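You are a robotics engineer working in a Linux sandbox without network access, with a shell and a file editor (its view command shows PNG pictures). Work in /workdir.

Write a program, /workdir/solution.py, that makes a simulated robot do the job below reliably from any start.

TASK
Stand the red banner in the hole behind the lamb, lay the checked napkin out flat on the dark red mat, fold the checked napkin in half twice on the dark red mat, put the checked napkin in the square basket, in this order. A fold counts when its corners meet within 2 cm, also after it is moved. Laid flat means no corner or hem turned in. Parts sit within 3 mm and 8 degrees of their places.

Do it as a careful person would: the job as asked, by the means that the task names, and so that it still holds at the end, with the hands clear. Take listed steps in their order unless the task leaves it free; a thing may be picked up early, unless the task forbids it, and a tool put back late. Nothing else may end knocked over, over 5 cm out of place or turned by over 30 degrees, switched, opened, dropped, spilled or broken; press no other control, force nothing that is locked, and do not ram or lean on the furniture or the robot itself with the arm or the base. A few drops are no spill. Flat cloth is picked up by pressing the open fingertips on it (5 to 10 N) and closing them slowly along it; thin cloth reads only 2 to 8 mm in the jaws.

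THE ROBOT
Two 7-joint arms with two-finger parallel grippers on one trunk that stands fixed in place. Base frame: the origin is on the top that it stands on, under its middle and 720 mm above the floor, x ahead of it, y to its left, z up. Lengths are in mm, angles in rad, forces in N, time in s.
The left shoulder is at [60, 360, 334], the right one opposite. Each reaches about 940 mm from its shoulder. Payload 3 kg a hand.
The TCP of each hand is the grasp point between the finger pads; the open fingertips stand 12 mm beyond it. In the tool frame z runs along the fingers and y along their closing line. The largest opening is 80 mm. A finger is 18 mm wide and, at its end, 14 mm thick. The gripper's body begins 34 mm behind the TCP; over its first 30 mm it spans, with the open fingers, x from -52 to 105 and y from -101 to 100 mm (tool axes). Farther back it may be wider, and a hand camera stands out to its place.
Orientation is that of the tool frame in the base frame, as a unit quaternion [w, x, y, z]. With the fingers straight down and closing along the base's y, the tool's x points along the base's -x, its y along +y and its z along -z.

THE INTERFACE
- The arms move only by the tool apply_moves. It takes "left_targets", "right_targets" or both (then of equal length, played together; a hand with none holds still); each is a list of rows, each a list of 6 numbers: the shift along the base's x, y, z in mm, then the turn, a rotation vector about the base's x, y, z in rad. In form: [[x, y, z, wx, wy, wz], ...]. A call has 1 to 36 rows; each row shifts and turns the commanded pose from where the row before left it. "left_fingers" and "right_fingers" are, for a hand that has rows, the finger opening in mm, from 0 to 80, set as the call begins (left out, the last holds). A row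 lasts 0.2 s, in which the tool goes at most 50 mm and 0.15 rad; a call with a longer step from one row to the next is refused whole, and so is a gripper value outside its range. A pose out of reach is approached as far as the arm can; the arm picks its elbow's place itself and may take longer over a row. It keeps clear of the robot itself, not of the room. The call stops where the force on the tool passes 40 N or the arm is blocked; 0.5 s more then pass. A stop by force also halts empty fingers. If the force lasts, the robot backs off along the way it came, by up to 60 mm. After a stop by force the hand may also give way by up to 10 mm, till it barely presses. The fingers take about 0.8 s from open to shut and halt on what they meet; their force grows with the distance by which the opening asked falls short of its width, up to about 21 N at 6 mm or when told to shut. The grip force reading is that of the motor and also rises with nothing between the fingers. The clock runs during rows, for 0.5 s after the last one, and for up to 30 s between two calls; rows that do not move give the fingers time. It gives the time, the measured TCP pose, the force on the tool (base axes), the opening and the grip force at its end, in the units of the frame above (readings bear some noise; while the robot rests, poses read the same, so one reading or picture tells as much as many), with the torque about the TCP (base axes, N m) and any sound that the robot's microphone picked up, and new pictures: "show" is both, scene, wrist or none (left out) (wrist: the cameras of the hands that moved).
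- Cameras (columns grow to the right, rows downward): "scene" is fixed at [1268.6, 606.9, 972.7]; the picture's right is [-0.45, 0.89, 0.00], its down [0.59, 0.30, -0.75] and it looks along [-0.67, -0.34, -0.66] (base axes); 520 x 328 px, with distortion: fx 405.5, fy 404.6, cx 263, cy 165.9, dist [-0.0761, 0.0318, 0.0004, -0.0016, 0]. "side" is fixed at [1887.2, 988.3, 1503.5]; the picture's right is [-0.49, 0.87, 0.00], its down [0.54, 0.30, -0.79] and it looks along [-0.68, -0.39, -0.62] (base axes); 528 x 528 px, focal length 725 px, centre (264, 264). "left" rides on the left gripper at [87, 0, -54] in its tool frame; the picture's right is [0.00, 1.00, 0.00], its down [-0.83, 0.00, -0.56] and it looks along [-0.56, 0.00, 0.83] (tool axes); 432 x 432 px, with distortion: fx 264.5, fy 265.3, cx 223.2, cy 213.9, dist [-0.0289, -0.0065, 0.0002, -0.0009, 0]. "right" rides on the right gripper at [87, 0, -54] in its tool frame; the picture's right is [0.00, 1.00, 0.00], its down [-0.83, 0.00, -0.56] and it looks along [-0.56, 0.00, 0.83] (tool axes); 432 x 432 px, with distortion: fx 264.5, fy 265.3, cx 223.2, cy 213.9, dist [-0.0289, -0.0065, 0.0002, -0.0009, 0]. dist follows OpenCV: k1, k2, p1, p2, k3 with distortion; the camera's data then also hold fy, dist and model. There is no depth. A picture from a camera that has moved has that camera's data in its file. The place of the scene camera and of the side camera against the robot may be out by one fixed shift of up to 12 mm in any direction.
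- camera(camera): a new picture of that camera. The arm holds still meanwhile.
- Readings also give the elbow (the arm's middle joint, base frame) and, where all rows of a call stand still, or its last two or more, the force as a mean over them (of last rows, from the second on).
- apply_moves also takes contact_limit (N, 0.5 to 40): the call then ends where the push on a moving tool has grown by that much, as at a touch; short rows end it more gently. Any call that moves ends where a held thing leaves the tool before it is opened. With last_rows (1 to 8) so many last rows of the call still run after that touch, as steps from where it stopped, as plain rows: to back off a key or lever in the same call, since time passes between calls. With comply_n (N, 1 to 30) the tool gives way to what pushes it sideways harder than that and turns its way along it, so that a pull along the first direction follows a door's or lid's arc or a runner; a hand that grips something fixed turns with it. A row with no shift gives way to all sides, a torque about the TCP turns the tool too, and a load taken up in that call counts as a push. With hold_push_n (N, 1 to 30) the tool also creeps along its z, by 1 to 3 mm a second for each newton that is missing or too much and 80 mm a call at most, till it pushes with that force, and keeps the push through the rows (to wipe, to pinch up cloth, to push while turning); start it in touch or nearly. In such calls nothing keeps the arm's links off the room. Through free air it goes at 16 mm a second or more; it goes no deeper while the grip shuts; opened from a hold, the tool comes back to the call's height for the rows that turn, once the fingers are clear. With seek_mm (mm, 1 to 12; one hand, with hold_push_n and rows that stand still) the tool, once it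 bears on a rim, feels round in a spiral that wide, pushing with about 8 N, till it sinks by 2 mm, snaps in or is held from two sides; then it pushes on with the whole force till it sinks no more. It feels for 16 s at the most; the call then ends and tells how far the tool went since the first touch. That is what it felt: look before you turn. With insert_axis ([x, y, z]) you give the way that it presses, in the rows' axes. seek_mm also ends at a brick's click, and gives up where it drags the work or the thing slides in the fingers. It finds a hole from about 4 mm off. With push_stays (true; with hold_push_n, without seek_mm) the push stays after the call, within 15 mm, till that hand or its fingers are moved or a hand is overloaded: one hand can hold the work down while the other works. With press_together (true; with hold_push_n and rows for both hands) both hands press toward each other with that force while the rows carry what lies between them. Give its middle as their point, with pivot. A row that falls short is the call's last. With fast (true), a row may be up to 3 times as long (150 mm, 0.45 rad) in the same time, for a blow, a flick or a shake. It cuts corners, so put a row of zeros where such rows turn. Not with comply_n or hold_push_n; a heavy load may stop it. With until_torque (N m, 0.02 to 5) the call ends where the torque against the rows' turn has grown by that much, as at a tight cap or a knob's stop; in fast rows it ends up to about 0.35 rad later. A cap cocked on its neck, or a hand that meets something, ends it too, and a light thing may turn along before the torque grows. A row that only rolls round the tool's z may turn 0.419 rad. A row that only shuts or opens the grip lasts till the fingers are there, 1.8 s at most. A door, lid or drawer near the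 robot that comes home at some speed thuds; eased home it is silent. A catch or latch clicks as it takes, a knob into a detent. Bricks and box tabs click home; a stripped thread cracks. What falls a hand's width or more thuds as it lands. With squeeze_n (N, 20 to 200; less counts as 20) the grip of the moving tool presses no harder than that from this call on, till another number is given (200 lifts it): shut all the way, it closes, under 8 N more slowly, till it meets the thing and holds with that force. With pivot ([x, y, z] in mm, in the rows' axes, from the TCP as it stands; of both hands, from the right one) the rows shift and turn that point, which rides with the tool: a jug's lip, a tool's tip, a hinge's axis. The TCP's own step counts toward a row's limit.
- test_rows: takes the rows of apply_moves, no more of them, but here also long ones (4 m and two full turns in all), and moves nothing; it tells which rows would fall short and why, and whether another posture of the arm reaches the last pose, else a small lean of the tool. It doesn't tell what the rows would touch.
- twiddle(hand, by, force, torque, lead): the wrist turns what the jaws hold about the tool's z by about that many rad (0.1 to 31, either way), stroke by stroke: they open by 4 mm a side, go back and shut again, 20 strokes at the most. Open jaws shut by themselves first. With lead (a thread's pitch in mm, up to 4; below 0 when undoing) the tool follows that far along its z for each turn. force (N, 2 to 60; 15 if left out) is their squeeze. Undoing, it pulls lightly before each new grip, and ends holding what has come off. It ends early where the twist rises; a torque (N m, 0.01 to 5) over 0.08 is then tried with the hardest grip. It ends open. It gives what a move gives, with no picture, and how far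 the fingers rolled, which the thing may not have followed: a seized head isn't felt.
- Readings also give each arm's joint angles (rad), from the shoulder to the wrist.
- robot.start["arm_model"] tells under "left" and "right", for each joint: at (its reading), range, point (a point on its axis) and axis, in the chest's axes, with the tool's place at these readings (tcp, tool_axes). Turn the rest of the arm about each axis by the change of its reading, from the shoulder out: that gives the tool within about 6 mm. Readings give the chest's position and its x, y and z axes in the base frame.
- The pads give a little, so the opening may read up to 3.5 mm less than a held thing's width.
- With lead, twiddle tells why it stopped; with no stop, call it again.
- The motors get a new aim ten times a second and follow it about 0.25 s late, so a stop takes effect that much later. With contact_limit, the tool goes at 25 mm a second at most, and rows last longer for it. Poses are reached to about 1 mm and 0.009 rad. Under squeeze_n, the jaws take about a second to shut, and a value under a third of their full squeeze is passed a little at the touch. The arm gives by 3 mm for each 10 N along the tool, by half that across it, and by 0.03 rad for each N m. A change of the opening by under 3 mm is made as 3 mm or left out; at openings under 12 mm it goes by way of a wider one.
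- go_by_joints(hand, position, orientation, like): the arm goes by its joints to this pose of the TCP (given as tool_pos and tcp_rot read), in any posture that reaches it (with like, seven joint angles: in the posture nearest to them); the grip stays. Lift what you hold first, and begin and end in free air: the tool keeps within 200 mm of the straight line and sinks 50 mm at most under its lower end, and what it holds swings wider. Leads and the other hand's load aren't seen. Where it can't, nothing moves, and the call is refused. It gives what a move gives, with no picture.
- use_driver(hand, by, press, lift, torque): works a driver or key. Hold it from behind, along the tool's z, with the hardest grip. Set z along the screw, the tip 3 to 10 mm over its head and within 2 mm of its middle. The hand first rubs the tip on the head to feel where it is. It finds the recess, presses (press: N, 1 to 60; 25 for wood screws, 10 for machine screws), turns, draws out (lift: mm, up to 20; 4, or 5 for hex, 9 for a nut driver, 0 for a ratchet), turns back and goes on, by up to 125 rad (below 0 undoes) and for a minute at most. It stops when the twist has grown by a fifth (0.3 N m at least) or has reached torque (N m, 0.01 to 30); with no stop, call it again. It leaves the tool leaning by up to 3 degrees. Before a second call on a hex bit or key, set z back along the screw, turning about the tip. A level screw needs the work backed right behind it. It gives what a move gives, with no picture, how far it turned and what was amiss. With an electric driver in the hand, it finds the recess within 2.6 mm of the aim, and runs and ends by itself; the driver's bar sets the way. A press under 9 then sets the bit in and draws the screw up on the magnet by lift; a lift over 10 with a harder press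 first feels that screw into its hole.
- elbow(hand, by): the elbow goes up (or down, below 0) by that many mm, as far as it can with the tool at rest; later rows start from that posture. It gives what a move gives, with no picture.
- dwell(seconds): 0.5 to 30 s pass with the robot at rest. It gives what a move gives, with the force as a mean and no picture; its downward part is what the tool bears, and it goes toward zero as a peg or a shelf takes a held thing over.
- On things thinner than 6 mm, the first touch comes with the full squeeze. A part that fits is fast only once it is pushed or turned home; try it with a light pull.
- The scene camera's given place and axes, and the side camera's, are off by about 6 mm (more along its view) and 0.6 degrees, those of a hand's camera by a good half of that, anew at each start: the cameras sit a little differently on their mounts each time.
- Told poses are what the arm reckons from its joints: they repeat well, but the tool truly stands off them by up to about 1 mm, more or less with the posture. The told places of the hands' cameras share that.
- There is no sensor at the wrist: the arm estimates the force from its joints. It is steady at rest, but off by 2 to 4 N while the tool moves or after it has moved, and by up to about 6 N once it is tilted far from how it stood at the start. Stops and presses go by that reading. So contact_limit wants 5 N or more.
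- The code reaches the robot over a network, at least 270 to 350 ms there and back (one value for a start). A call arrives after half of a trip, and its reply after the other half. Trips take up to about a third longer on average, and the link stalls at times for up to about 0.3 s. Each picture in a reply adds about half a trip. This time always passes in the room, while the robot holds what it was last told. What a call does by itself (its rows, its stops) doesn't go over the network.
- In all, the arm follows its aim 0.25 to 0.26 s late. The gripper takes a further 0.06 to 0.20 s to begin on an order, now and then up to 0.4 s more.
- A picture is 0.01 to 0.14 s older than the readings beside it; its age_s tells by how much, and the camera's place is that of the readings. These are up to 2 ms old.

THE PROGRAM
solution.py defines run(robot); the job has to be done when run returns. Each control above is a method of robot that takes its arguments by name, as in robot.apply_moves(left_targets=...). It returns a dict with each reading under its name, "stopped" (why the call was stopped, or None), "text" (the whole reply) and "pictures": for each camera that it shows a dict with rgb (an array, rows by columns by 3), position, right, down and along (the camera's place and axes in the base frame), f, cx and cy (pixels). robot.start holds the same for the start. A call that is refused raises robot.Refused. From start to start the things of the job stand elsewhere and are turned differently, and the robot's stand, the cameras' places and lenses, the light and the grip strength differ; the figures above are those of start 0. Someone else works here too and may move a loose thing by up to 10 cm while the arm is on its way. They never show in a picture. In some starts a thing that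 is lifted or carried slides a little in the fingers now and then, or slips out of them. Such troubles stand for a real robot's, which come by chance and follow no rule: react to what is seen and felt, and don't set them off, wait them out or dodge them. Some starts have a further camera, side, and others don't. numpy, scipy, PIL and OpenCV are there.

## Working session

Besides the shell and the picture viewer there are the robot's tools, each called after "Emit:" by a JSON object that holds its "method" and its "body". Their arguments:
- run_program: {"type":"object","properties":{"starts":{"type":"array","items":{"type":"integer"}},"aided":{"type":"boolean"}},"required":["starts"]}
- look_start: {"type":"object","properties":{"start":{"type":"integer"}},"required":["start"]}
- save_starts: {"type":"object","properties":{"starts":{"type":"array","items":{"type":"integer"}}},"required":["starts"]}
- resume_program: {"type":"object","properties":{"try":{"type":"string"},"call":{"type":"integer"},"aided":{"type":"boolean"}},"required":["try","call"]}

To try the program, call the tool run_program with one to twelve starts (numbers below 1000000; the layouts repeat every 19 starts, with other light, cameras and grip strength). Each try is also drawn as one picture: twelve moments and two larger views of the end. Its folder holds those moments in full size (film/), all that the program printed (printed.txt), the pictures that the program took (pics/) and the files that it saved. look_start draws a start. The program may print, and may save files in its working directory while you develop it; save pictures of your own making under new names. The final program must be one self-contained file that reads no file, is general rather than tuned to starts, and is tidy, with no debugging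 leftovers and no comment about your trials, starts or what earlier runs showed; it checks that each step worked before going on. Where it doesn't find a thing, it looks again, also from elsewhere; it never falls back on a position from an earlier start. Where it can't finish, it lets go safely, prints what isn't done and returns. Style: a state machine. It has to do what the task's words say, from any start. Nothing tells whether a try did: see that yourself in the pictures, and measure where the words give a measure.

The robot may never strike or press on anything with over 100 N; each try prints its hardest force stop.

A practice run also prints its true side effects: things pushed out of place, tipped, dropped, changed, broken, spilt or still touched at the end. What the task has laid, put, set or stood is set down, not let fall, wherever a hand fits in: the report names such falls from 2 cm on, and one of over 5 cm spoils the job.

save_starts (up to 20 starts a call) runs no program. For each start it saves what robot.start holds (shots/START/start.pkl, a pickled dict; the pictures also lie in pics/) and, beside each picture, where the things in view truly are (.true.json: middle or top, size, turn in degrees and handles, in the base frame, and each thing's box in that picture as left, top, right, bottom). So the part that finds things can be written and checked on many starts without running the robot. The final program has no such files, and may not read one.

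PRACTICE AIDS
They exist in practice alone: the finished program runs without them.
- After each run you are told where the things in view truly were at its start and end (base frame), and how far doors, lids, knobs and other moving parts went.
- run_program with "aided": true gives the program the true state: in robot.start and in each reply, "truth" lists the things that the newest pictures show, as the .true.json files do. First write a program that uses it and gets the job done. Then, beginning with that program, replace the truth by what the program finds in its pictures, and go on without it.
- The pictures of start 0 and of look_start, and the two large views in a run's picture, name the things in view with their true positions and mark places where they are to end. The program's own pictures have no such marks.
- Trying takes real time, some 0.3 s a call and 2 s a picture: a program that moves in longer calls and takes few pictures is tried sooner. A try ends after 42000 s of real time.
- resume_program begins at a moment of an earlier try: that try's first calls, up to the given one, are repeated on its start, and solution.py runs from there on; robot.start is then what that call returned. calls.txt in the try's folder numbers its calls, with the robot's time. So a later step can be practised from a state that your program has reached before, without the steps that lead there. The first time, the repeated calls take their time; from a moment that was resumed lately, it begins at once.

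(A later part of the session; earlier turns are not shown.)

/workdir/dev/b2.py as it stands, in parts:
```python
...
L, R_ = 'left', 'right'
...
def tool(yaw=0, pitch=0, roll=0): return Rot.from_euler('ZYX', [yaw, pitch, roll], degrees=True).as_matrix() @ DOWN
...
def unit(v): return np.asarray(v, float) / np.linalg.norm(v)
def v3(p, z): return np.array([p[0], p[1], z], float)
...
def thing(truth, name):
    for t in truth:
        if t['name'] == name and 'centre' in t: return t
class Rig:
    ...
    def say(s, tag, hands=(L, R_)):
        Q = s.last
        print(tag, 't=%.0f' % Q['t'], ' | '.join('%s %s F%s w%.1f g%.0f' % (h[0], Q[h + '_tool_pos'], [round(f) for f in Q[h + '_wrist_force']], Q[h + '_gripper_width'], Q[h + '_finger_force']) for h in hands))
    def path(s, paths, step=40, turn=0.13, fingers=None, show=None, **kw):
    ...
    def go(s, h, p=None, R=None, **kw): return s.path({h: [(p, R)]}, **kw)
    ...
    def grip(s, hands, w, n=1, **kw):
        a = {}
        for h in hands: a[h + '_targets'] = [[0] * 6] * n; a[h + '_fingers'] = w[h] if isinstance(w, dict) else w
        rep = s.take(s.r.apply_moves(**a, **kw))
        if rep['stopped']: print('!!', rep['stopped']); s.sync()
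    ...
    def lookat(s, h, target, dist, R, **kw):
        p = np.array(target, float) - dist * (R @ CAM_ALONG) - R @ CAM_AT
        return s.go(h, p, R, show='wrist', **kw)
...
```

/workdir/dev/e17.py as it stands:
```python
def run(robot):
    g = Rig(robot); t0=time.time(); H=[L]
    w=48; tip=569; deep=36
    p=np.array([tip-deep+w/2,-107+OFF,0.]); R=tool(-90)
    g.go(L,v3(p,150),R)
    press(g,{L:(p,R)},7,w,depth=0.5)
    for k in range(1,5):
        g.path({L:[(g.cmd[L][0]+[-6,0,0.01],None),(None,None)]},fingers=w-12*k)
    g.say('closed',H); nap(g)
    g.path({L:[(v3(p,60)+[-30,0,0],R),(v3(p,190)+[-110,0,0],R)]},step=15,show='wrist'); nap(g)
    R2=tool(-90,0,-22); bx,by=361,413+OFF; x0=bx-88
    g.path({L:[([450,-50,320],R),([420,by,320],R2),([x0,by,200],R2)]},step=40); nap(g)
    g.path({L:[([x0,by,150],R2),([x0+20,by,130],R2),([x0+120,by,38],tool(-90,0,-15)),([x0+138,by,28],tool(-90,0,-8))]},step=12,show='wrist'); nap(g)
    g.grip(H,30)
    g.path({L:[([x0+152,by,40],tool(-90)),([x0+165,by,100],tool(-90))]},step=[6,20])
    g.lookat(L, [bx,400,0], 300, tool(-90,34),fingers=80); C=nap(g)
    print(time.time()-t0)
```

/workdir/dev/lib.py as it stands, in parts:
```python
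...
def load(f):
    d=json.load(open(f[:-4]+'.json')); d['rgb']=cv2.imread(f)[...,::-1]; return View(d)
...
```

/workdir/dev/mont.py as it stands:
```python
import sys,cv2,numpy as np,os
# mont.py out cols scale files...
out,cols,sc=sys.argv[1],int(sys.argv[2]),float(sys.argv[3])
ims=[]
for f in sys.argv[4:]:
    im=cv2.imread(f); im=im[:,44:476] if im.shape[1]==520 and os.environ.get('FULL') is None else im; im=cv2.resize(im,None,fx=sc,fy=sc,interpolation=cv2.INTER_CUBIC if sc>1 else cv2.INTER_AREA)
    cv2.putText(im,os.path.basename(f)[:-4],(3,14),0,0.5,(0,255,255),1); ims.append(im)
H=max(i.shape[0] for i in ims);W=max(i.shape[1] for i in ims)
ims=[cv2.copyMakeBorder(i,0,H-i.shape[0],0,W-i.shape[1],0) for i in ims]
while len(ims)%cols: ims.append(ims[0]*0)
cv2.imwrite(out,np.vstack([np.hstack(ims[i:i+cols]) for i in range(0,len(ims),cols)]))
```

Emit:
{"method": "resume_program", "body": {"try": "024_start2", "call": 51, "aided": true}}

```text
start 2: the program ran to its end; ended at 190 s after 13 calls; force stops 0; side effects: none; picture: runs/026_start2/film.png
truly, at the start (base frame, mm): plaster lamb middle [277.0, 204.0, 40.0], turned -178.0 degrees; easter banner middle [411.0, 214.0, 73.0], turned -78.0 degrees; checked napkin middle [599.0, 322.0, 11.0], its own corners [[504.0, 440.0, 1.0], [507.0, 224.0, 1.0], [690.0, 192.0, 1.0], [683.0, 427.0, 1.0]], 48% lying open; dark red mat top [414.0, -145.0, 4.0], turned -89.0 degrees; square basket top [361.0, 413.0, 5.0], turned -90.0 degrees; white egg middle [546.0, 742.0, 71.0], turned 0.0 degrees; square basket middle [361.0, 413.0, 15.0], turned -90.0 degrees; dye bowl middle [290.0, 750.0, 80.0], turned 0.0 degrees; white egg middle [494.0, 794.0, 71.0], turned 0.0 degrees; dark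 red mat middle [414.0, -145.0, 2.0], turned -89.0 degrees; banner block middle [406.0, 241.0, 12.0], turned -78.0 degrees; boiled egg tray middle [520.0, 820.0, 50.0], turned 90.0 degrees; white egg middle [546.0, 846.0, 71.0], turned 0.0 degrees
truly, at the end (base frame, mm): plaster lamb middle [277.0, 204.0, 40.0], turned -178.0 degrees; easter banner middle [411.0, 214.0, 73.0], turned -78.0 degrees; checked napkin middle [360.0, 418.0, 12.0], its own corners [[296.0, 502.0, 6.0], [293.0, 491.0, 10.0], [295.0, 485.0, 7.0], [295.0, 485.0, 6.0]], 26% lying open; dark red mat top [414.0, -145.0, 4.0], turned -89.0 degrees; square basket top [361.0, 413.0, 5.0], turned -90.0 degrees; square basket middle [361.0, 413.0, 15.0], turned -90.0 degrees; banner block middle [406.0, 241.0, 12.0], turned -78.0 degrees; small t-shirt middle [369.0, -584.0, 52.0], its own corners (two of the hem, then the upper outer ends) [[479.0, -559.0, 55.0], [476.0, -634.0, 49.0], [397.0, -651.0, 51.0], [400.0, -521.0, 52.0]], the middle of its top edge [480.0, -582.0, 51.0], 29% lying open; folded t-shirt middle [376.0, -582.0, 31.0], turned -89.0 degrees; folded t-shirt middle [387.0, -589.0, 10.0], turned -91.0 degrees; dye bowl middle [290.0, 750.0, 80.0], turned 0.0 degrees; dark red mat middle [414.0, -145.0, 2.0], turned -89.0 degrees; white egg middle [546.0, 742.0, 71.0], turned 0.0 degrees
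pressed t=164 l [557.5, -81.1, 19.1] F[-1, -1, 2] w48.1 g0
closed t=169 l [533.1, -81.0, 19.1] F[1, -1, 0] w7.4 g39
   NAP  422,-39,5 421,-35,8 423,-34,5 426,-45,6 top 32.0 open 0.23
   NAP  451,-18,59 409,-39,64 433,-34,64 443,-31,60 top 200.0 open 0.09
   NAP  278,501,70 243,487,75 257,487,77 268,489,73 top 209.0 open 0.09
   NAP  296,502,6 294,491,10 295,484,8 295,485,7 top 37.0 open 0.24
   NAP  296,502,6 293,491,10 295,485,7 295,485,6 top 34.0 open 0.26
136.80310678482056
```

```bash
cd /workdir; (cat dev/b2.py dev/cam.py dev/e17.py; echo OFF=45) > solution.py
```

```text
(no output)
```

Emit:
{"method": "resume_program", "body": {"try": "024_start2", "call": 51, "aided": true}}

```text
start 2: the program ran to its end; ended at 190 s after 13 calls; force stops 0; side effects: none; picture: runs/027_start2/film.png
truly, at the start (base frame, mm): plaster lamb middle [277.0, 204.0, 40.0], turned -178.0 degrees; easter banner middle [411.0, 214.0, 73.0], turned -78.0 degrees; checked napkin middle [599.0, 322.0, 11.0], its own corners [[504.0, 440.0, 1.0], [507.0, 224.0, 1.0], [690.0, 192.0, 1.0], [683.0, 427.0, 1.0]], 48% lying open; dark red mat top [414.0, -145.0, 4.0], turned -89.0 degrees; square basket top [361.0, 413.0, 5.0], turned -90.0 degrees; white egg middle [546.0, 742.0, 71.0], turned 0.0 degrees; square basket middle [361.0, 413.0, 15.0], turned -90.0 degrees; dye bowl middle [290.0, 750.0, 80.0], turned 0.0 degrees; white egg middle [494.0, 794.0, 71.0], turned 0.0 degrees; dark red mat middle [414.0, -145.0, 2.0], turned -89.0 degrees; banner block middle [406.0, 241.0, 12.0], turned -78.0 degrees; boiled egg tray middle [520.0, 820.0, 50.0], turned 90.0 degrees; white egg middle [546.0, 846.0, 71.0], turned 0.0 degrees
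truly, at the end (base frame, mm): plaster lamb middle [277.0, 204.0, 40.0], turned -178.0 degrees; easter banner middle [408.0, 213.0, 73.0], turned -79.0 degrees; checked napkin middle [354.0, 447.0, 24.0], its own corners [[304.0, 468.0, 15.0], [289.0, 451.0, 42.0], [406.0, 399.0, 6.0], [426.0, 511.0, 6.0]], 18% lying open; dark red mat top [414.0, -145.0, 4.0], turned -89.0 degrees; square basket top [361.0, 413.0, 5.0], turned -90.0 degrees; square basket middle [361.0, 413.0, 15.0], turned -90.0 degrees; banner block middle [406.0, 241.0, 12.0], turned -78.0 degrees; small t-shirt middle [369.0, -584.0, 52.0], its own corners (two of the hem, then the upper outer ends) [[479.0, -559.0, 55.0], [476.0, -634.0, 49.0], [397.0, -651.0, 51.0], [400.0, -521.0, 52.0]], the middle of its top edge [480.0, -582.0, 51.0], 29% lying open; folded t-shirt middle [376.0, -582.0, 31.0], turned -89.0 degrees; folded t-shirt middle [387.0, -589.0, 10.0], turned -91.0 degrees; dye bowl middle [290.0, 750.0, 80.0], turned 0.0 degrees; dark red mat middle [414.0, -145.0, 2.0], turned -89.0 degrees; white egg middle [546.0, 742.0, 71.0], turned 0.0 degrees
pressed t=164 l [557.4, -61.8, 19.4] F[-1, 0, 2] w48.1 g0
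!! stopped in row 2 (left hand): the held thing left the tool; the commanded pose is now the measured one // stopped in row 2 (left hand): the held thing left the tool; the commanded pose is now the measured one
closed t=169 l [533.7, -61.4, 20.3] F[1, 0, 4] w10.6 g41
   NAP  426,-37,5 426,-32,7 426,-32,5 429,-43,6 top 32.0 open 0.23
   NAP  453,-24,50 394,-34,71 449,-4,9 462,-26,5 top 194.0 open 0.13
   NAP  260,492,58 223,476,76 401,405,9 426,506,6 top 203.0 open 0.22
   NAP  305,471,18 296,454,46 405,399,6 425,510,7 top 59.0 open 0.17
   NAP  304,468,15 289,451,42 406,399,6 426,511,6 top 59.0 open 0.18
118.31804013252258
```

```bash
cd /workdir; python dev/mont.py tmp/m.png 3 0.9 $(ls runs/026*/pics/*left.png | tail -3) $(ls runs/027*/pics/*left.png | tail -3)
```

```text
(no output)
```

View /workdir/tmp/m.png

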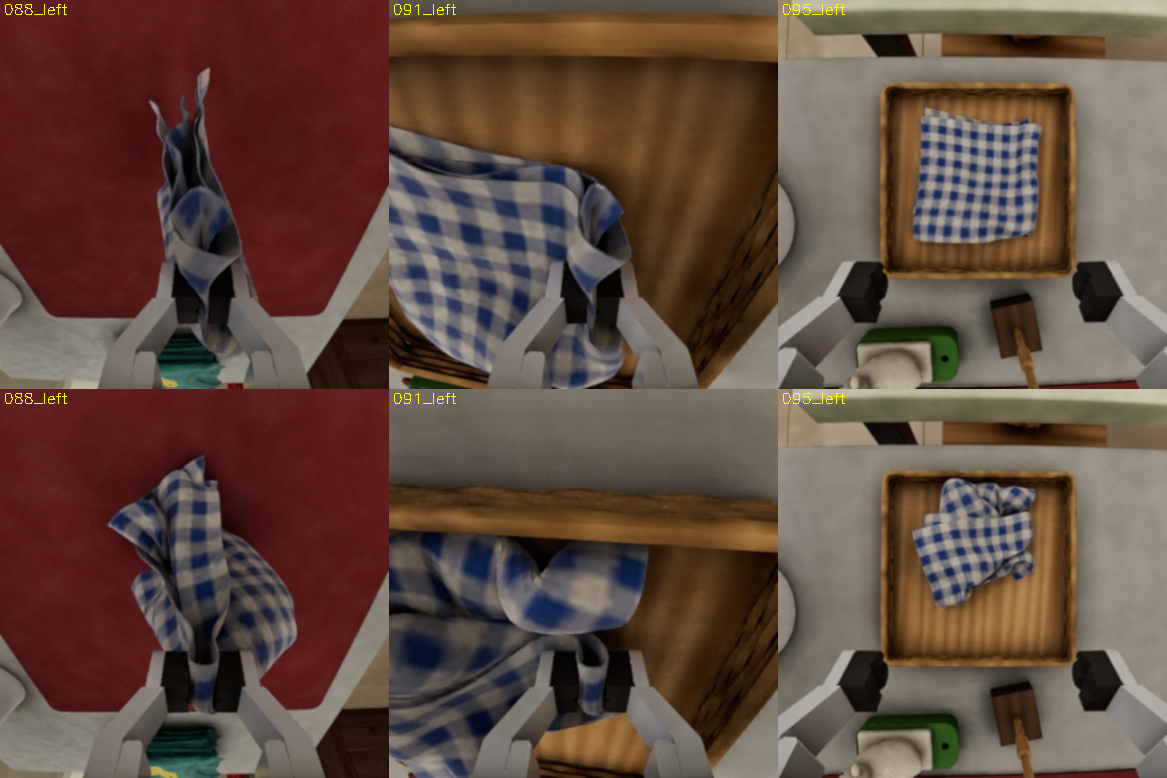

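```bash
cd /workdir; cat > dev/kin.py <<'E'
import pickle,json,glob,numpy as np
from scipy.optimize import least_squares
exec(open('/workdir/dev/b2.py').read())
d=pickle.load(open('/workdir/shots/0/start.pkl','rb')); M=d['arm_model']; chest=np.array(d['chest position'])
def fk(h,q):
    m=M[h]; R=np.eye(3); t=np.zeros(3); pts=[]
    for a,p,ax,qi in zip(m['at'],m['point'],m['axis'],q):
        p=np.array(p); pts.append(R@p+t+chest); r=Rot.from_rotvec(unit(ax)*(qi-a)).as_matrix()
        t=t+R@(p-r@p); R=R@r
    return R@np.array(m['tcp'])+t+chest, R@np.array(m['tool_axes']).T, np.array(pts)
def ik(h,p,Rr,q0=None,margin=0.05):
    lo,hi=np.array(M[h]['range']).T; lo=lo+margin; hi=hi-margin
    q0=np.clip(M[h]['at'] if q0 is None else q0,lo+1e-3,hi-1e-3)
    def f(q):
        a,b,_=fk(h,q); return np.r_[a-p,300*Rot.from_matrix(b@Rr.T).as_rotvec(),0.05*(q-q0)]
    s=least_squares(f,q0,bounds=(lo,hi),max_nfev=80); return s.x,np.linalg.norm(s.fun[:6])
def truth(s):
    th={}
    for f in glob.glob(f'/workdir/shots/{s}/pics/*.true.json'):
        for t in json.load(open(f))['things']:
            if 'top' not in t: th[t['name']]=t
    return th
if __name__=='__main__':
    np.set_printoptions(precision=2,suppress=True,linewidth=150)
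    print(M['left']['range'],M['left']['at']); print(np.array(M['left']['point']))
    for s in range(19):
        th=truth(s); l=th['plaster lamb']; a=np.radians(l['yaw']); hole=np.array(l['centre'][:2])-48*np.array([np.cos(a),np.sin(a)]); b=np.array(th['banner block']['centre'][:2])
        print(s,hole.round(),b,'L %.0f %.0f R %.0f %.0f'%tuple(np.linalg.norm(p-[60,y]) for y in (360,-360) for p in (hole,b)), th['square basket']['centre'], th['dark red mat']['centre'])
    rng=np.random.default_rng(0)
    for r in (300,280,260,240,220):
        q,e=ik('left',np.array([60+r,360,120.]),tool(-90),np.array(M['left']['at'])+[0,0,.1,0,.1,0,0]); print(r,q,e.round(1),fk('left',q)[2][3])
E
python dev/kin.py
```

```text
[[-2.86234, 2.86234], [-1.72788, 1.72788], [-2.86234, 2.86234], [0.10472, 3.03687], [-2.86234, 2.86234], [-0.57596, 3.12414], [-3.64774, 2.07694]] [-0.41766, -0.36809, -0.03683, 2.67838, -0.01728, 0.83008, -0.44035]
[[ 60.  360.    0. ]
 [ 60.  360.    0. ]
 [-43.9 313.9 294.9]
 [ 25.1 347.8 324.5]
 [331.5 493.7 126.7]
 [331.5 493.7 126.7]
 [411.2 531.2  19.8]]
0 [268. 207.] [432. 241.] L 258 391 R 605 707 [361.0, 413.0, 15.0] [447.0, -151.0, 2.0]
1 [338. 202.] [433. 227.] L 319 396 R 627 695 [361.0, 413.0, 15.0] [414.0, -150.0, 2.0]
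2 [325. 206.] [406. 241.] L 307 366 R 625 693 [361.0, 413.0, 15.0] [414.0, -145.0, 2.0]
3 [270. 208.] [433. 244.] L 259 391 R 606 710 [361.0, 413.0, 15.0] [419.0, -157.0, 2.0]
4 [322. 237.] [438. 236.] L 290 398 R 652 706 [361.0, 413.0, 15.0] [438.0, -153.0, 2.0]
5 [315. 211.] [438. 254.] L 295 393 R 625 721 [361.0, 413.0, 15.0] [398.0, -149.0, 2.0]Traceback (most recent call last):
  File "/workdir/dev/kin.py", line 27, in <module>
    th=truth(s); l=th['plaster lamb']; a=np.radians(l['yaw']); hole=np.array(l['centre'][:2])-48*np.array([np.cos(a),np.sin(a)]); b=np.array(th['banner block']['centre'][:2])
                                                                                                                                             ~~^^^^^^^^^^^^^^^^
KeyError: 'banner block'
```

```bash
cd /workdir; sed -i "s/b=np.array(th\['banner block'\]/b=np.array(th.get('banner block',th.get('easter banner',{'centre':[0,0]}))/; s/th\['square basket'\]\['centre'\]/th.get('square basket',{}).get('centre')/; s/for s in range(19)/for s in range(6,19)/; s/l=th\['plaster lamb'\]/l=th.get('plaster lamb',{'centre':[0,0],'yaw':0})/" dev/kin.py; python dev/kin.py | tail -18
```

```text
6 [316. 434.] [476. 413.] L 267 419 R 835 878 None [394.0, 46.0, 2.0]
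7 [321. 192.] [405. 243.] L 310 364 R 611 695 [361.0, 413.0, 15.0] [402.0, -154.0, 2.0]
8 [336. 192.] [449. 230.] L 323 410 R 617 707 [361.0, 413.0, 15.0] [413.0, -155.0, 2.0]
9 [325. 437.] [438. 410.] L 276 381 R 840 858 [361.0, 613.0, 15.0] [394.0, 48.0, 2.0]
10 [287. 199.] [451. 239.] L 278 409 R 603 715 [361.0, 413.0, 15.0] [405.0, -152.0, 2.0]
11 [257. 205.] [357. 249.] L 251 317 R 598 678 [361.0, 413.0, 15.0] [414.0, -150.0, 2.0]
12 [304. 225.] [457. 228.] L 278 418 R 634 709 [361.0, 413.0, 15.0] [417.0, -155.0, 2.0]
13 [332. 234.] [435. 232.] L 300 396 R 653 701 [361.0, 413.0, 15.0] [447.0, -157.0, 2.0]
14 [296. 234.] [411. 229.] L 267 375 R 639 686 [361.0, 413.0, 15.0] [420.0, -154.0, 2.0]
15 [331. 228.] [467. 235.] L 301 426 R 648 721 [361.0, 413.0, 15.0] [432.0, -155.0, 2.0]
16 [275. 242.] [343. 251.] L 245 303 R 639 673 [361.0, 413.0, 15.0] [404.0, -149.0, 2.0]
17 [315. 218.] [383. 232.] L 292 347 R 632 674 [361.0, 413.0, 15.0] [424.0, -152.0, 2.0]
18 [314. 204.] [404. 245.] L 298 363 R 619 696 [361.0, 413.0, 15.0] [406.0, -148.0, 2.0]
300 [ 0.83 -0.38 -1.07  2.99 -0.8   0.48 -1.04] 0.0 [ 58.29 469.27 641.74]
280 [ 1.01 -0.83 -1.41  2.99 -1.27  0.87 -0.76] 0.0 [  9.9  593.96 556.45]
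260 [ 1.05 -1.54 -1.59  2.99 -1.57  1.55 -0.68] 11.1 [-27.3  674.88 340.88]
240 [ 1.04 -1.63 -1.6   2.99 -1.57  1.66 -0.68] 27.5 [-27.7  674.07 311.89]
220 [ 1.04 -1.68 -1.6   2.99 -1.55  1.73 -0.68] 43.7 [-27.38 672.82 297.46]
```

```bash
cd /workdir; cat > dev/e18.py <<'E'
def run(robot):
    g = Rig(robot); t0=time.time(); H=[L]
    def B(tag=''):
        b=thing(g.truth,'easter banner'); print(tag,b and (b['centre'],b['yaw'],b['tilt'],b['foot_top_z'])); return b
    g.go(R_,[500,-450,300],tool(0))
    g.lookat(L,[450,300,0],500,tool(0,34))
    b=B(); l=thing(g.truth,'plaster lamb'); a=np.radians(l['yaw']); hole=v3(l['centre'],24)-48*np.array([np.cos(a),np.sin(a),0])
    pitch={411:20,430:-25}.get(int(b['centre'][0]),-45); print('pitch',pitch)
    k=thing(g.truth,'banner block'); fy=b['yaw']; f=np.array([np.cos(np.radians(fy)),np.sin(np.radians(fy)),0])
    ax=unit(f*np.tan(np.radians(4))+[0,0,1]); p=v3(k['centre'],13)+ax*107
    R=tool(fy,pitch+4)
    g.go(L,p+ax*90,R,fingers=40,show='wrist'); g.go(L,p,step=15,show='wrist')
    g.grip(H,0,show='wrist'); g.say('closed',H); B()
    g.go(L,p+ax*60,step=10,show='wrist'); g.say('lifted',H); B()
    bear=np.degrees(np.arctan2(hole[1]-360,hole[0]-60)); yaw=bear if pitch>0 else max(bear-180,-200)
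    g.path({L:[(p+[0,0,110],tool((yaw+fy)/2,pitch)),(hole+[30,0,200],tool(yaw,pitch)),(hole+[0,0,150],tool(yaw,pitch))]},show='wrist'); g.say('over',H); B(); print(g.last['left_joint angles'])
    g.go(L,hole+[0,0,121],step=8,show='wrist'); B()
    g.go(L,hole+[0,0,100],step=2,contact_limit=6,show='wrist'); g.say('in',H); B()
    g.grip(H,40); g.go(L,hole+[0,0,180],step=15,show='wrist'); B()
    print(time.time()-t0)
E
cat dev/b2.py dev/cam.py dev/e18.py > solution.py
```

```text
(no output)
```

Emit:
{"method": "run_program", "body": {"starts": [2,3,10], "aided": true}}

```text
start 2: the program ran to its end; ended at 27 s after 11 calls; force stops 0; side effects: none; picture: runs/028_start2/film.png
truly, at the start (base frame, mm): plaster lamb middle [277.0, 204.0, 40.0], turned -178.0 degrees; easter banner middle [411.0, 214.0, 73.0], turned -78.0 degrees; checked napkin middle [599.0, 322.0, 11.0], its own corners [[504.0, 440.0, 1.0], [507.0, 224.0, 1.0], [690.0, 192.0, 1.0], [683.0, 427.0, 1.0]], 48% lying open; dark red mat top [414.0, -145.0, 4.0], turned -89.0 degrees; square basket top [361.0, 413.0, 5.0], turned -90.0 degrees; white egg middle [546.0, 742.0, 71.0], turned 0.0 degrees; square basket middle [361.0, 413.0, 15.0], turned -90.0 degrees; dye bowl middle [290.0, 750.0, 80.0], turned 0.0 degrees; white egg middle [494.0, 794.0, 71.0], turned 0.0 degrees; dark red mat middle [414.0, -145.0, 2.0], turned -89.0 degrees; banner block middle [406.0, 241.0, 12.0], turned -78.0 degrees; boiled egg tray middle [520.0, 820.0, 50.0], turned 90.0 degrees; white egg middle [546.0, 846.0, 71.0], turned 0.0 degrees
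truly, at the end (base frame, mm): plaster lamb middle [277.0, 204.0, 40.0], turned -178.0 degrees; easter banner middle [346.0, 192.0, 71.0], turned -29.0 degrees; checked napkin middle [599.0, 322.0, 11.0], its own corners [[504.0, 440.0, 1.0], [507.0, 224.0, 1.0], [690.0, 192.0, 1.0], [683.0, 427.0, 1.0]], 48% lying open; dark red mat top [414.0, -145.0, 4.0], turned -89.0 degrees; square basket top [361.0, 413.0, 5.0], turned -90.0 degrees; banner block middle [405.0, 240.0, 12.0], turned -78.0 degrees; square basket middle [361.0, 413.0, 15.0], turned -90.0 degrees; small t-shirt middle [369.0, -584.0, 52.0], its own corners (two of the hem, then the upper outer ends) [[479.0, -559.0, 55.0], [476.0, -634.0, 49.0], [397.0, -651.0, 51.0], [400.0, -521.0, 52.0]], the middle of its top edge [480.0, -582.0, 51.0], 29% lying open; folded t-shirt middle [376.0, -582.0, 31.0], turned -89.0 degrees; folded t-shirt middle [387.0, -589.0, 10.0], turned -91.0 degrees; dark red mat middle [414.0, -145.0, 2.0], turned -89.0 degrees
 ([411.0, 214.0, 73.0], -78.0, 4, [3.0, 143.0])
pitch 20
closed t=13 l [406.7, 233.6, 120.2] F[0, 0, 0] w7.6 g43
 ([411.0, 214.0, 73.0], -78.0, 4, [3.0, 143.0])
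lifted t=15 l [407.6, 229.4, 180.7] F[0, 1, -2] w8.0 g43
 ([412.0, 210.0, 134.0], -78.0, 4, [63.0, 204.0])
over t=18 l [323.8, 205.3, 174.3] F[0, 0, 0] w8.0 g43
 ([344.0, 193.0, 129.0], -30.0, 0, [60.0, 197.0])
[0.023, -0.288, 0.534, 2.759, 0.166, 0.995, -0.134]
 ([344.0, 193.0, 100.0], -30.0, 0, [32.0, 169.0])
!! stopped in row 8 (left hand): the force on the tool changed by as much as was asked; the commanded pose now lies on the row's line, as far along as the tool got // stopped in row 8 (left hand): the force on the tool changed by as much as was asked; the commanded pose now lies on the row's line, as far along as the tool got
in t=23 l [323.8, 205.2, 134.8] F[1, 0, -1] w8.0 g42
 ([343.0, 194.0, 89.0], -30.0, 0, [20.0, 158.0])
 ([346.0, 192.0, 71.0], -29.0, 4, [1.0, 141.0])
33.932494163513184

start 3: the program ran to its end; ended at 29 s after 11 calls; force stops 0; side effects: none; picture: runs/028_start3/film.png
truly, at the start (base frame, mm): plaster lamb middle [225.0, 224.0, 40.0], turned 161.0 degrees; easter banner middle [430.0, 217.0, 73.0], turned -98.0 degrees; checked napkin middle [599.0, 322.0, 11.0], its own corners [[504.0, 440.0, 1.0], [507.0, 224.0, 1.0], [690.0, 192.0, 1.0], [683.0, 427.0, 1.0]], 48% lying open; dark red mat top [419.0, -157.0, 4.0], turned -89.0 degrees; square basket top [361.0, 413.0, 5.0], turned -90.0 degrees; banner block middle [433.0, 244.0, 12.0], turned -98.0 degrees; square basket middle [361.0, 413.0, 15.0], turned -90.0 degrees; white egg middle [546.0, 742.0, 71.0], turned 0.0 degrees; dark red mat middle [419.0, -157.0, 2.0], turned -89.0 degrees; dye bowl middle [290.0, 750.0, 80.0], turned 0.0 degrees; white egg middle [494.0, 794.0, 71.0], turned 0.0 degrees
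truly, at the end (base frame, mm): plaster lamb middle [225.0, 224.0, 40.0], turned 161.0 degrees; easter banner middle [224.0, 225.0, 73.0], turned 162.0 degrees; checked napkin middle [599.0, 322.0, 11.0], its own corners [[504.0, 440.0, 1.0], [507.0, 224.0, 1.0], [690.0, 192.0, 1.0], [683.0, 427.0, 1.0]], 48% lying open; dark red mat top [419.0, -157.0, 4.0], turned -89.0 degrees; square basket top [361.0, 413.0, 5.0], turned -90.0 degrees; banner block middle [433.0, 244.0, 12.0], turned -98.0 degrees; square basket middle [361.0, 413.0, 15.0], turned -90.0 degrees; small t-shirt middle [369.0, -584.0, 52.0], its own corners (two of the hem, then the upper outer ends) [[479.0, -559.0, 55.0], [476.0, -634.0, 49.0], [397.0, -651.0, 51.0], [400.0, -521.0, 52.0]], the middle of its top edge [480.0, -582.0, 51.0], 29% lying open; folded t-shirt middle [376.0, -582.0, 31.0], turned -89.0 degrees; folded t-shirt middle [387.0, -589.0, 10.0], turned -91.0 degrees; dark red mat middle [419.0, -157.0, 2.0], turned -89.0 degrees
 ([430.0, 217.0, 73.0], -98.0, 4, [3.0, 143.0])
pitch -25
closed t=14 l [431.9, 237.2, 120.3] F[0, 1, 2] w7.8 g20
 ([430.0, 217.0, 73.0], -97.0, 4, [3.0, 143.0])
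lifted t=16 l [431.0, 233.2, 180.4] F[1, 1, -2] w8.2 g20
 ([429.0, 213.0, 133.0], -97.0, 4, [63.0, 203.0])
over t=20 l [269.9, 209.4, 175.3] F[1, -1, 2] w8.2 g20
 ([248.0, 217.0, 129.0], 161.0, 0, [61.0, 198.0])
[0.396, -0.358, 0.185, 2.855, 0.173, 1.073, -3.051]
 ([249.0, 216.0, 101.0], 161.0, 0, [32.0, 170.0])
!! stopped in row 8 (left hand): the force on the tool changed by as much as was asked; the commanded pose now lies on the row's line, as far along as the tool got // stopped in row 8 (left hand): the force on the tool changed by as much as was asked; the commanded pose now lies on the row's line, as far along as the tool got
in t=25 l [270.7, 209.1, 136.6] F[2, -1, 2] w8.2 g20
 ([249.0, 216.0, 91.0], 161.0, 1, [22.0, 160.0])
 ([224.0, 225.0, 73.0], 162.0, 22, [-2.0, 148.0])
37.72008204460144

start 10: the program ran to its end; ended at 28 s after 11 calls; force stops 0; side effects: none; picture: runs/028_start10/film.png
truly, at the start (base frame, mm): plaster lamb middle [241.0, 214.0, 40.0], turned 162.0 degrees; easter banner middle [447.0, 212.0, 73.0], turned -98.0 degrees; checked napkin middle [599.0, 322.0, 11.0], its own corners [[504.0, 440.0, 1.0], [507.0, 224.0, 1.0], [690.0, 192.0, 1.0], [683.0, 427.0, 1.0]], 48% lying open; dark red mat top [405.0, -152.0, 4.0], turned -91.0 degrees; square basket top [361.0, 413.0, 5.0], turned -90.0 degrees; square basket middle [361.0, 413.0, 15.0], turned -90.0 degrees; banner block middle [451.0, 239.0, 12.0], turned -98.0 degrees; white egg middle [546.0, 742.0, 71.0], turned 0.0 degrees; dye bowl middle [290.0, 750.0, 80.0], turned 0.0 degrees; dark red mat middle [405.0, -152.0, 2.0], turned -91.0 degrees; boiled egg tray middle [520.0, 820.0, 50.0], turned 90.0 degrees
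truly, at the end (base frame, mm): plaster lamb middle [241.0, 214.0, 40.0], turned 162.0 degrees; easter banner middle [240.0, 215.0, 73.0], turned 160.0 degrees; checked napkin middle [599.0, 322.0, 11.0], its own corners [[504.0, 440.0, 1.0], [507.0, 224.0, 1.0], [690.0, 192.0, 1.0], [683.0, 427.0, 1.0]], 48% lying open; square basket top [361.0, 413.0, 5.0], turned -90.0 degrees; banner block middle [451.0, 239.0, 12.0], turned -98.0 degrees; square basket middle [361.0, 413.0, 15.0], turned -90.0 degrees; small t-shirt middle [369.0, -584.0, 52.0], its own corners (two of the hem, then the upper outer ends) [[479.0, -559.0, 55.0], [476.0, -634.0, 49.0], [397.0, -651.0, 51.0], [400.0, -521.0, 52.0]], the middle of its top edge [480.0, -582.0, 51.0], 29% lying open; folded t-shirt middle [376.0, -582.0, 31.0], turned -89.0 degrees; folded t-shirt middle [387.0, -589.0, 10.0], turned -91.0 degrees; dark red mat middle [405.0, -152.0, 2.0], turned -91.0 degrees
 ([447.0, 212.0, 73.0], -98.0, 4, [3.0, 143.0])
pitch -45
closed t=14 l [449.2, 231.2, 120.2] F[-2, 1, 1] w7.8 g21
 ([447.0, 212.0, 73.0], -97.0, 4, [3.0, 143.0])
lifted t=16 l [448.7, 226.6, 180.9] F[-2, 1, -1] w8.1 g21
 ([446.0, 208.0, 134.0], -98.0, 4, [64.0, 204.0])
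over t=20 l [285.8, 198.8, 175.2] F[-1, 1, 0] w8.1 g21
 ([264.0, 206.0, 129.0], 161.0, 1, [61.0, 198.0])
[0.389, -0.035, 0.143, 2.573, 0.136, 1.382, -3.037]
 ([265.0, 207.0, 101.0], 161.0, 1, [32.0, 170.0])
!! stopped in row 8 (left hand): the force on the tool changed by as much as was asked; the commanded pose now lies on the row's line, as far along as the tool got // stopped in row 8 (left hand): the force on the tool changed by as much as was asked; the commanded pose now lies on the row's line, as far along as the tool got
in t=24 l [286.4, 198.8, 136.4] F[0, 1, 0] w8.1 g21
 ([265.0, 206.0, 91.0], 161.0, 1, [22.0, 160.0])
 ([240.0, 215.0, 73.0], 160.0, 22, [-2.0, 148.0])
35.303207874298096
```

```bash
cd /workdir; python dev/mont.py tmp/m.png 4 0.8 $(for s in 2 3 10; do ls runs/028_start$s/pics/*left.png | tail -8 | sed -n '1p;2p;4p;6p'; done)
```

```text
(no output)
```

View /workdir/tmp/m.png

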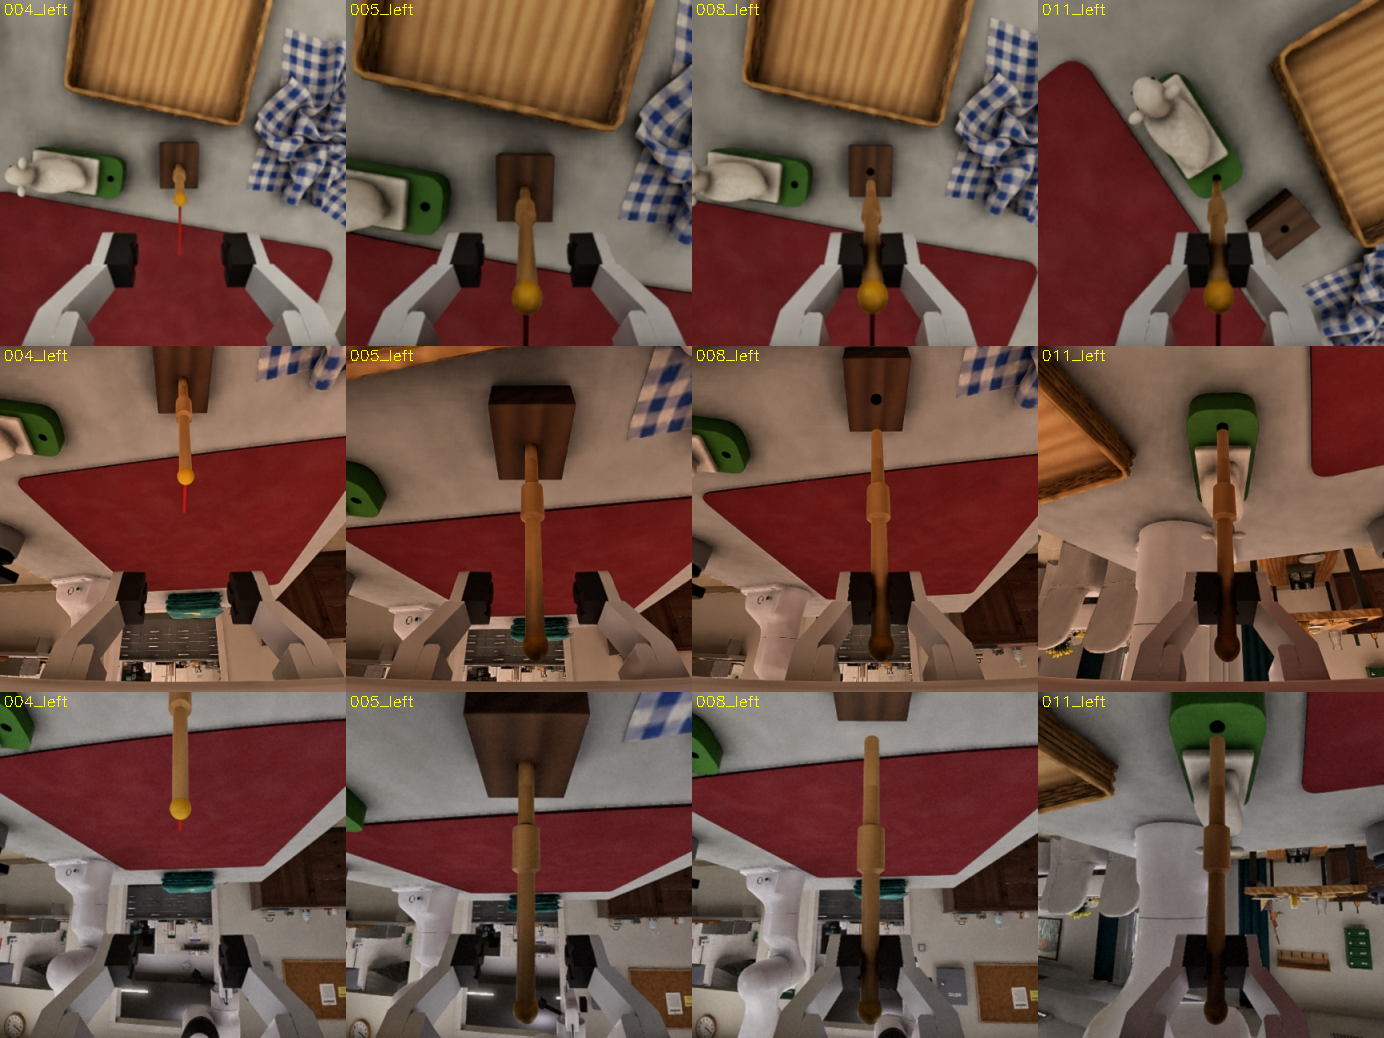

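```bash
cd /workdir; cat > dev/e19.py <<'E'
def run(robot):
    g = Rig(robot); H=[L]; out={}
    def keep(n): out[n]=dict(g.last)
    g.go(R_,[480,-480,300],tool(0))
    g.lookat(L,[440,350,0],520,tool(0,34)); keep('s1')
    b=thing(g.truth,'easter banner'); l=thing(g.truth,'plaster lamb'); a=np.radians(l['yaw']); hole=v3(l['centre'],22)-48*np.array([np.cos(a),np.sin(a),0]); k=thing(g.truth,'banner block')
    g.lookat(L,[440,-100,0],520,tool(0,34)); keep('s0'); m=thing(g.truth,'dark red mat')
    g.lookat(L,v3(m['centre'],0),220,tool(0,34)); keep('pads')
    g.lookat(L,v3(m['centre'],0)+[0,100,0],330,tool(0,34))
    g.lookat(L,hole,280,tool(0,34)); keep('h0')
    g.lookat(L,hole,280,tool(-80,34)); keep('h1')
    g.lookat(L,hole+[70,0,0],330,tool(40,20)); keep('h2')
    fy=b['yaw']; f=np.array([np.cos(np.radians(fy)),np.sin(np.radians(fy)),0])
    ax=unit(f*np.tan(np.radians(4))+[0,0,1]); p=v3(k['centre'],13)+ax*107
    g.lookat(L,p,190,tool(0,0)); keep('b0')
    g.lookat(L,p,190,tool(-70,0)); keep('b1')
    R=tool(fy,24)
    g.go(L,p+ax*70,R,fingers=40,show='wrist'); keep('b2'); g.go(L,p,step=15)
    g.grip(H,0)
    g.go(L,p+ax*60,step=10,show='wrist'); keep('i0')
    yaw=np.degrees(np.arctan2(hole[1]-360,hole[0]-60))
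    g.path({L:[(v3(hole,185),tool(yaw,20)),(v3(hole,175),tool(yaw,20))]},show='wrist'); keep('i1')
    g.go(L,v3(hole,141)+12*np.array([np.cos(np.radians(yaw+90)),np.sin(np.radians(yaw+90)),0]),step=8,show='wrist'); keep('i2')
    g.go(L,v3(hole,141),step=8,show='wrist'); keep('i3')
    g.go(L,v3(hole,132),step=1,show='wrist'); keep('i4'); g.say('in',H)
    g.go(L,v3(hole,185),step=15); g.path({L:[(p+ax*60,R),(p+ax*25,R)]}); g.go(L,v3(hole,185),tool(yaw,20),show='wrist'); keep('i5'); g.say('end',H)
    pickle.dump(out,open('set.pkl','wb'))
E
cat dev/b2.py dev/cam.py dev/e19.py > solution.py
```

```text
(no output)
```

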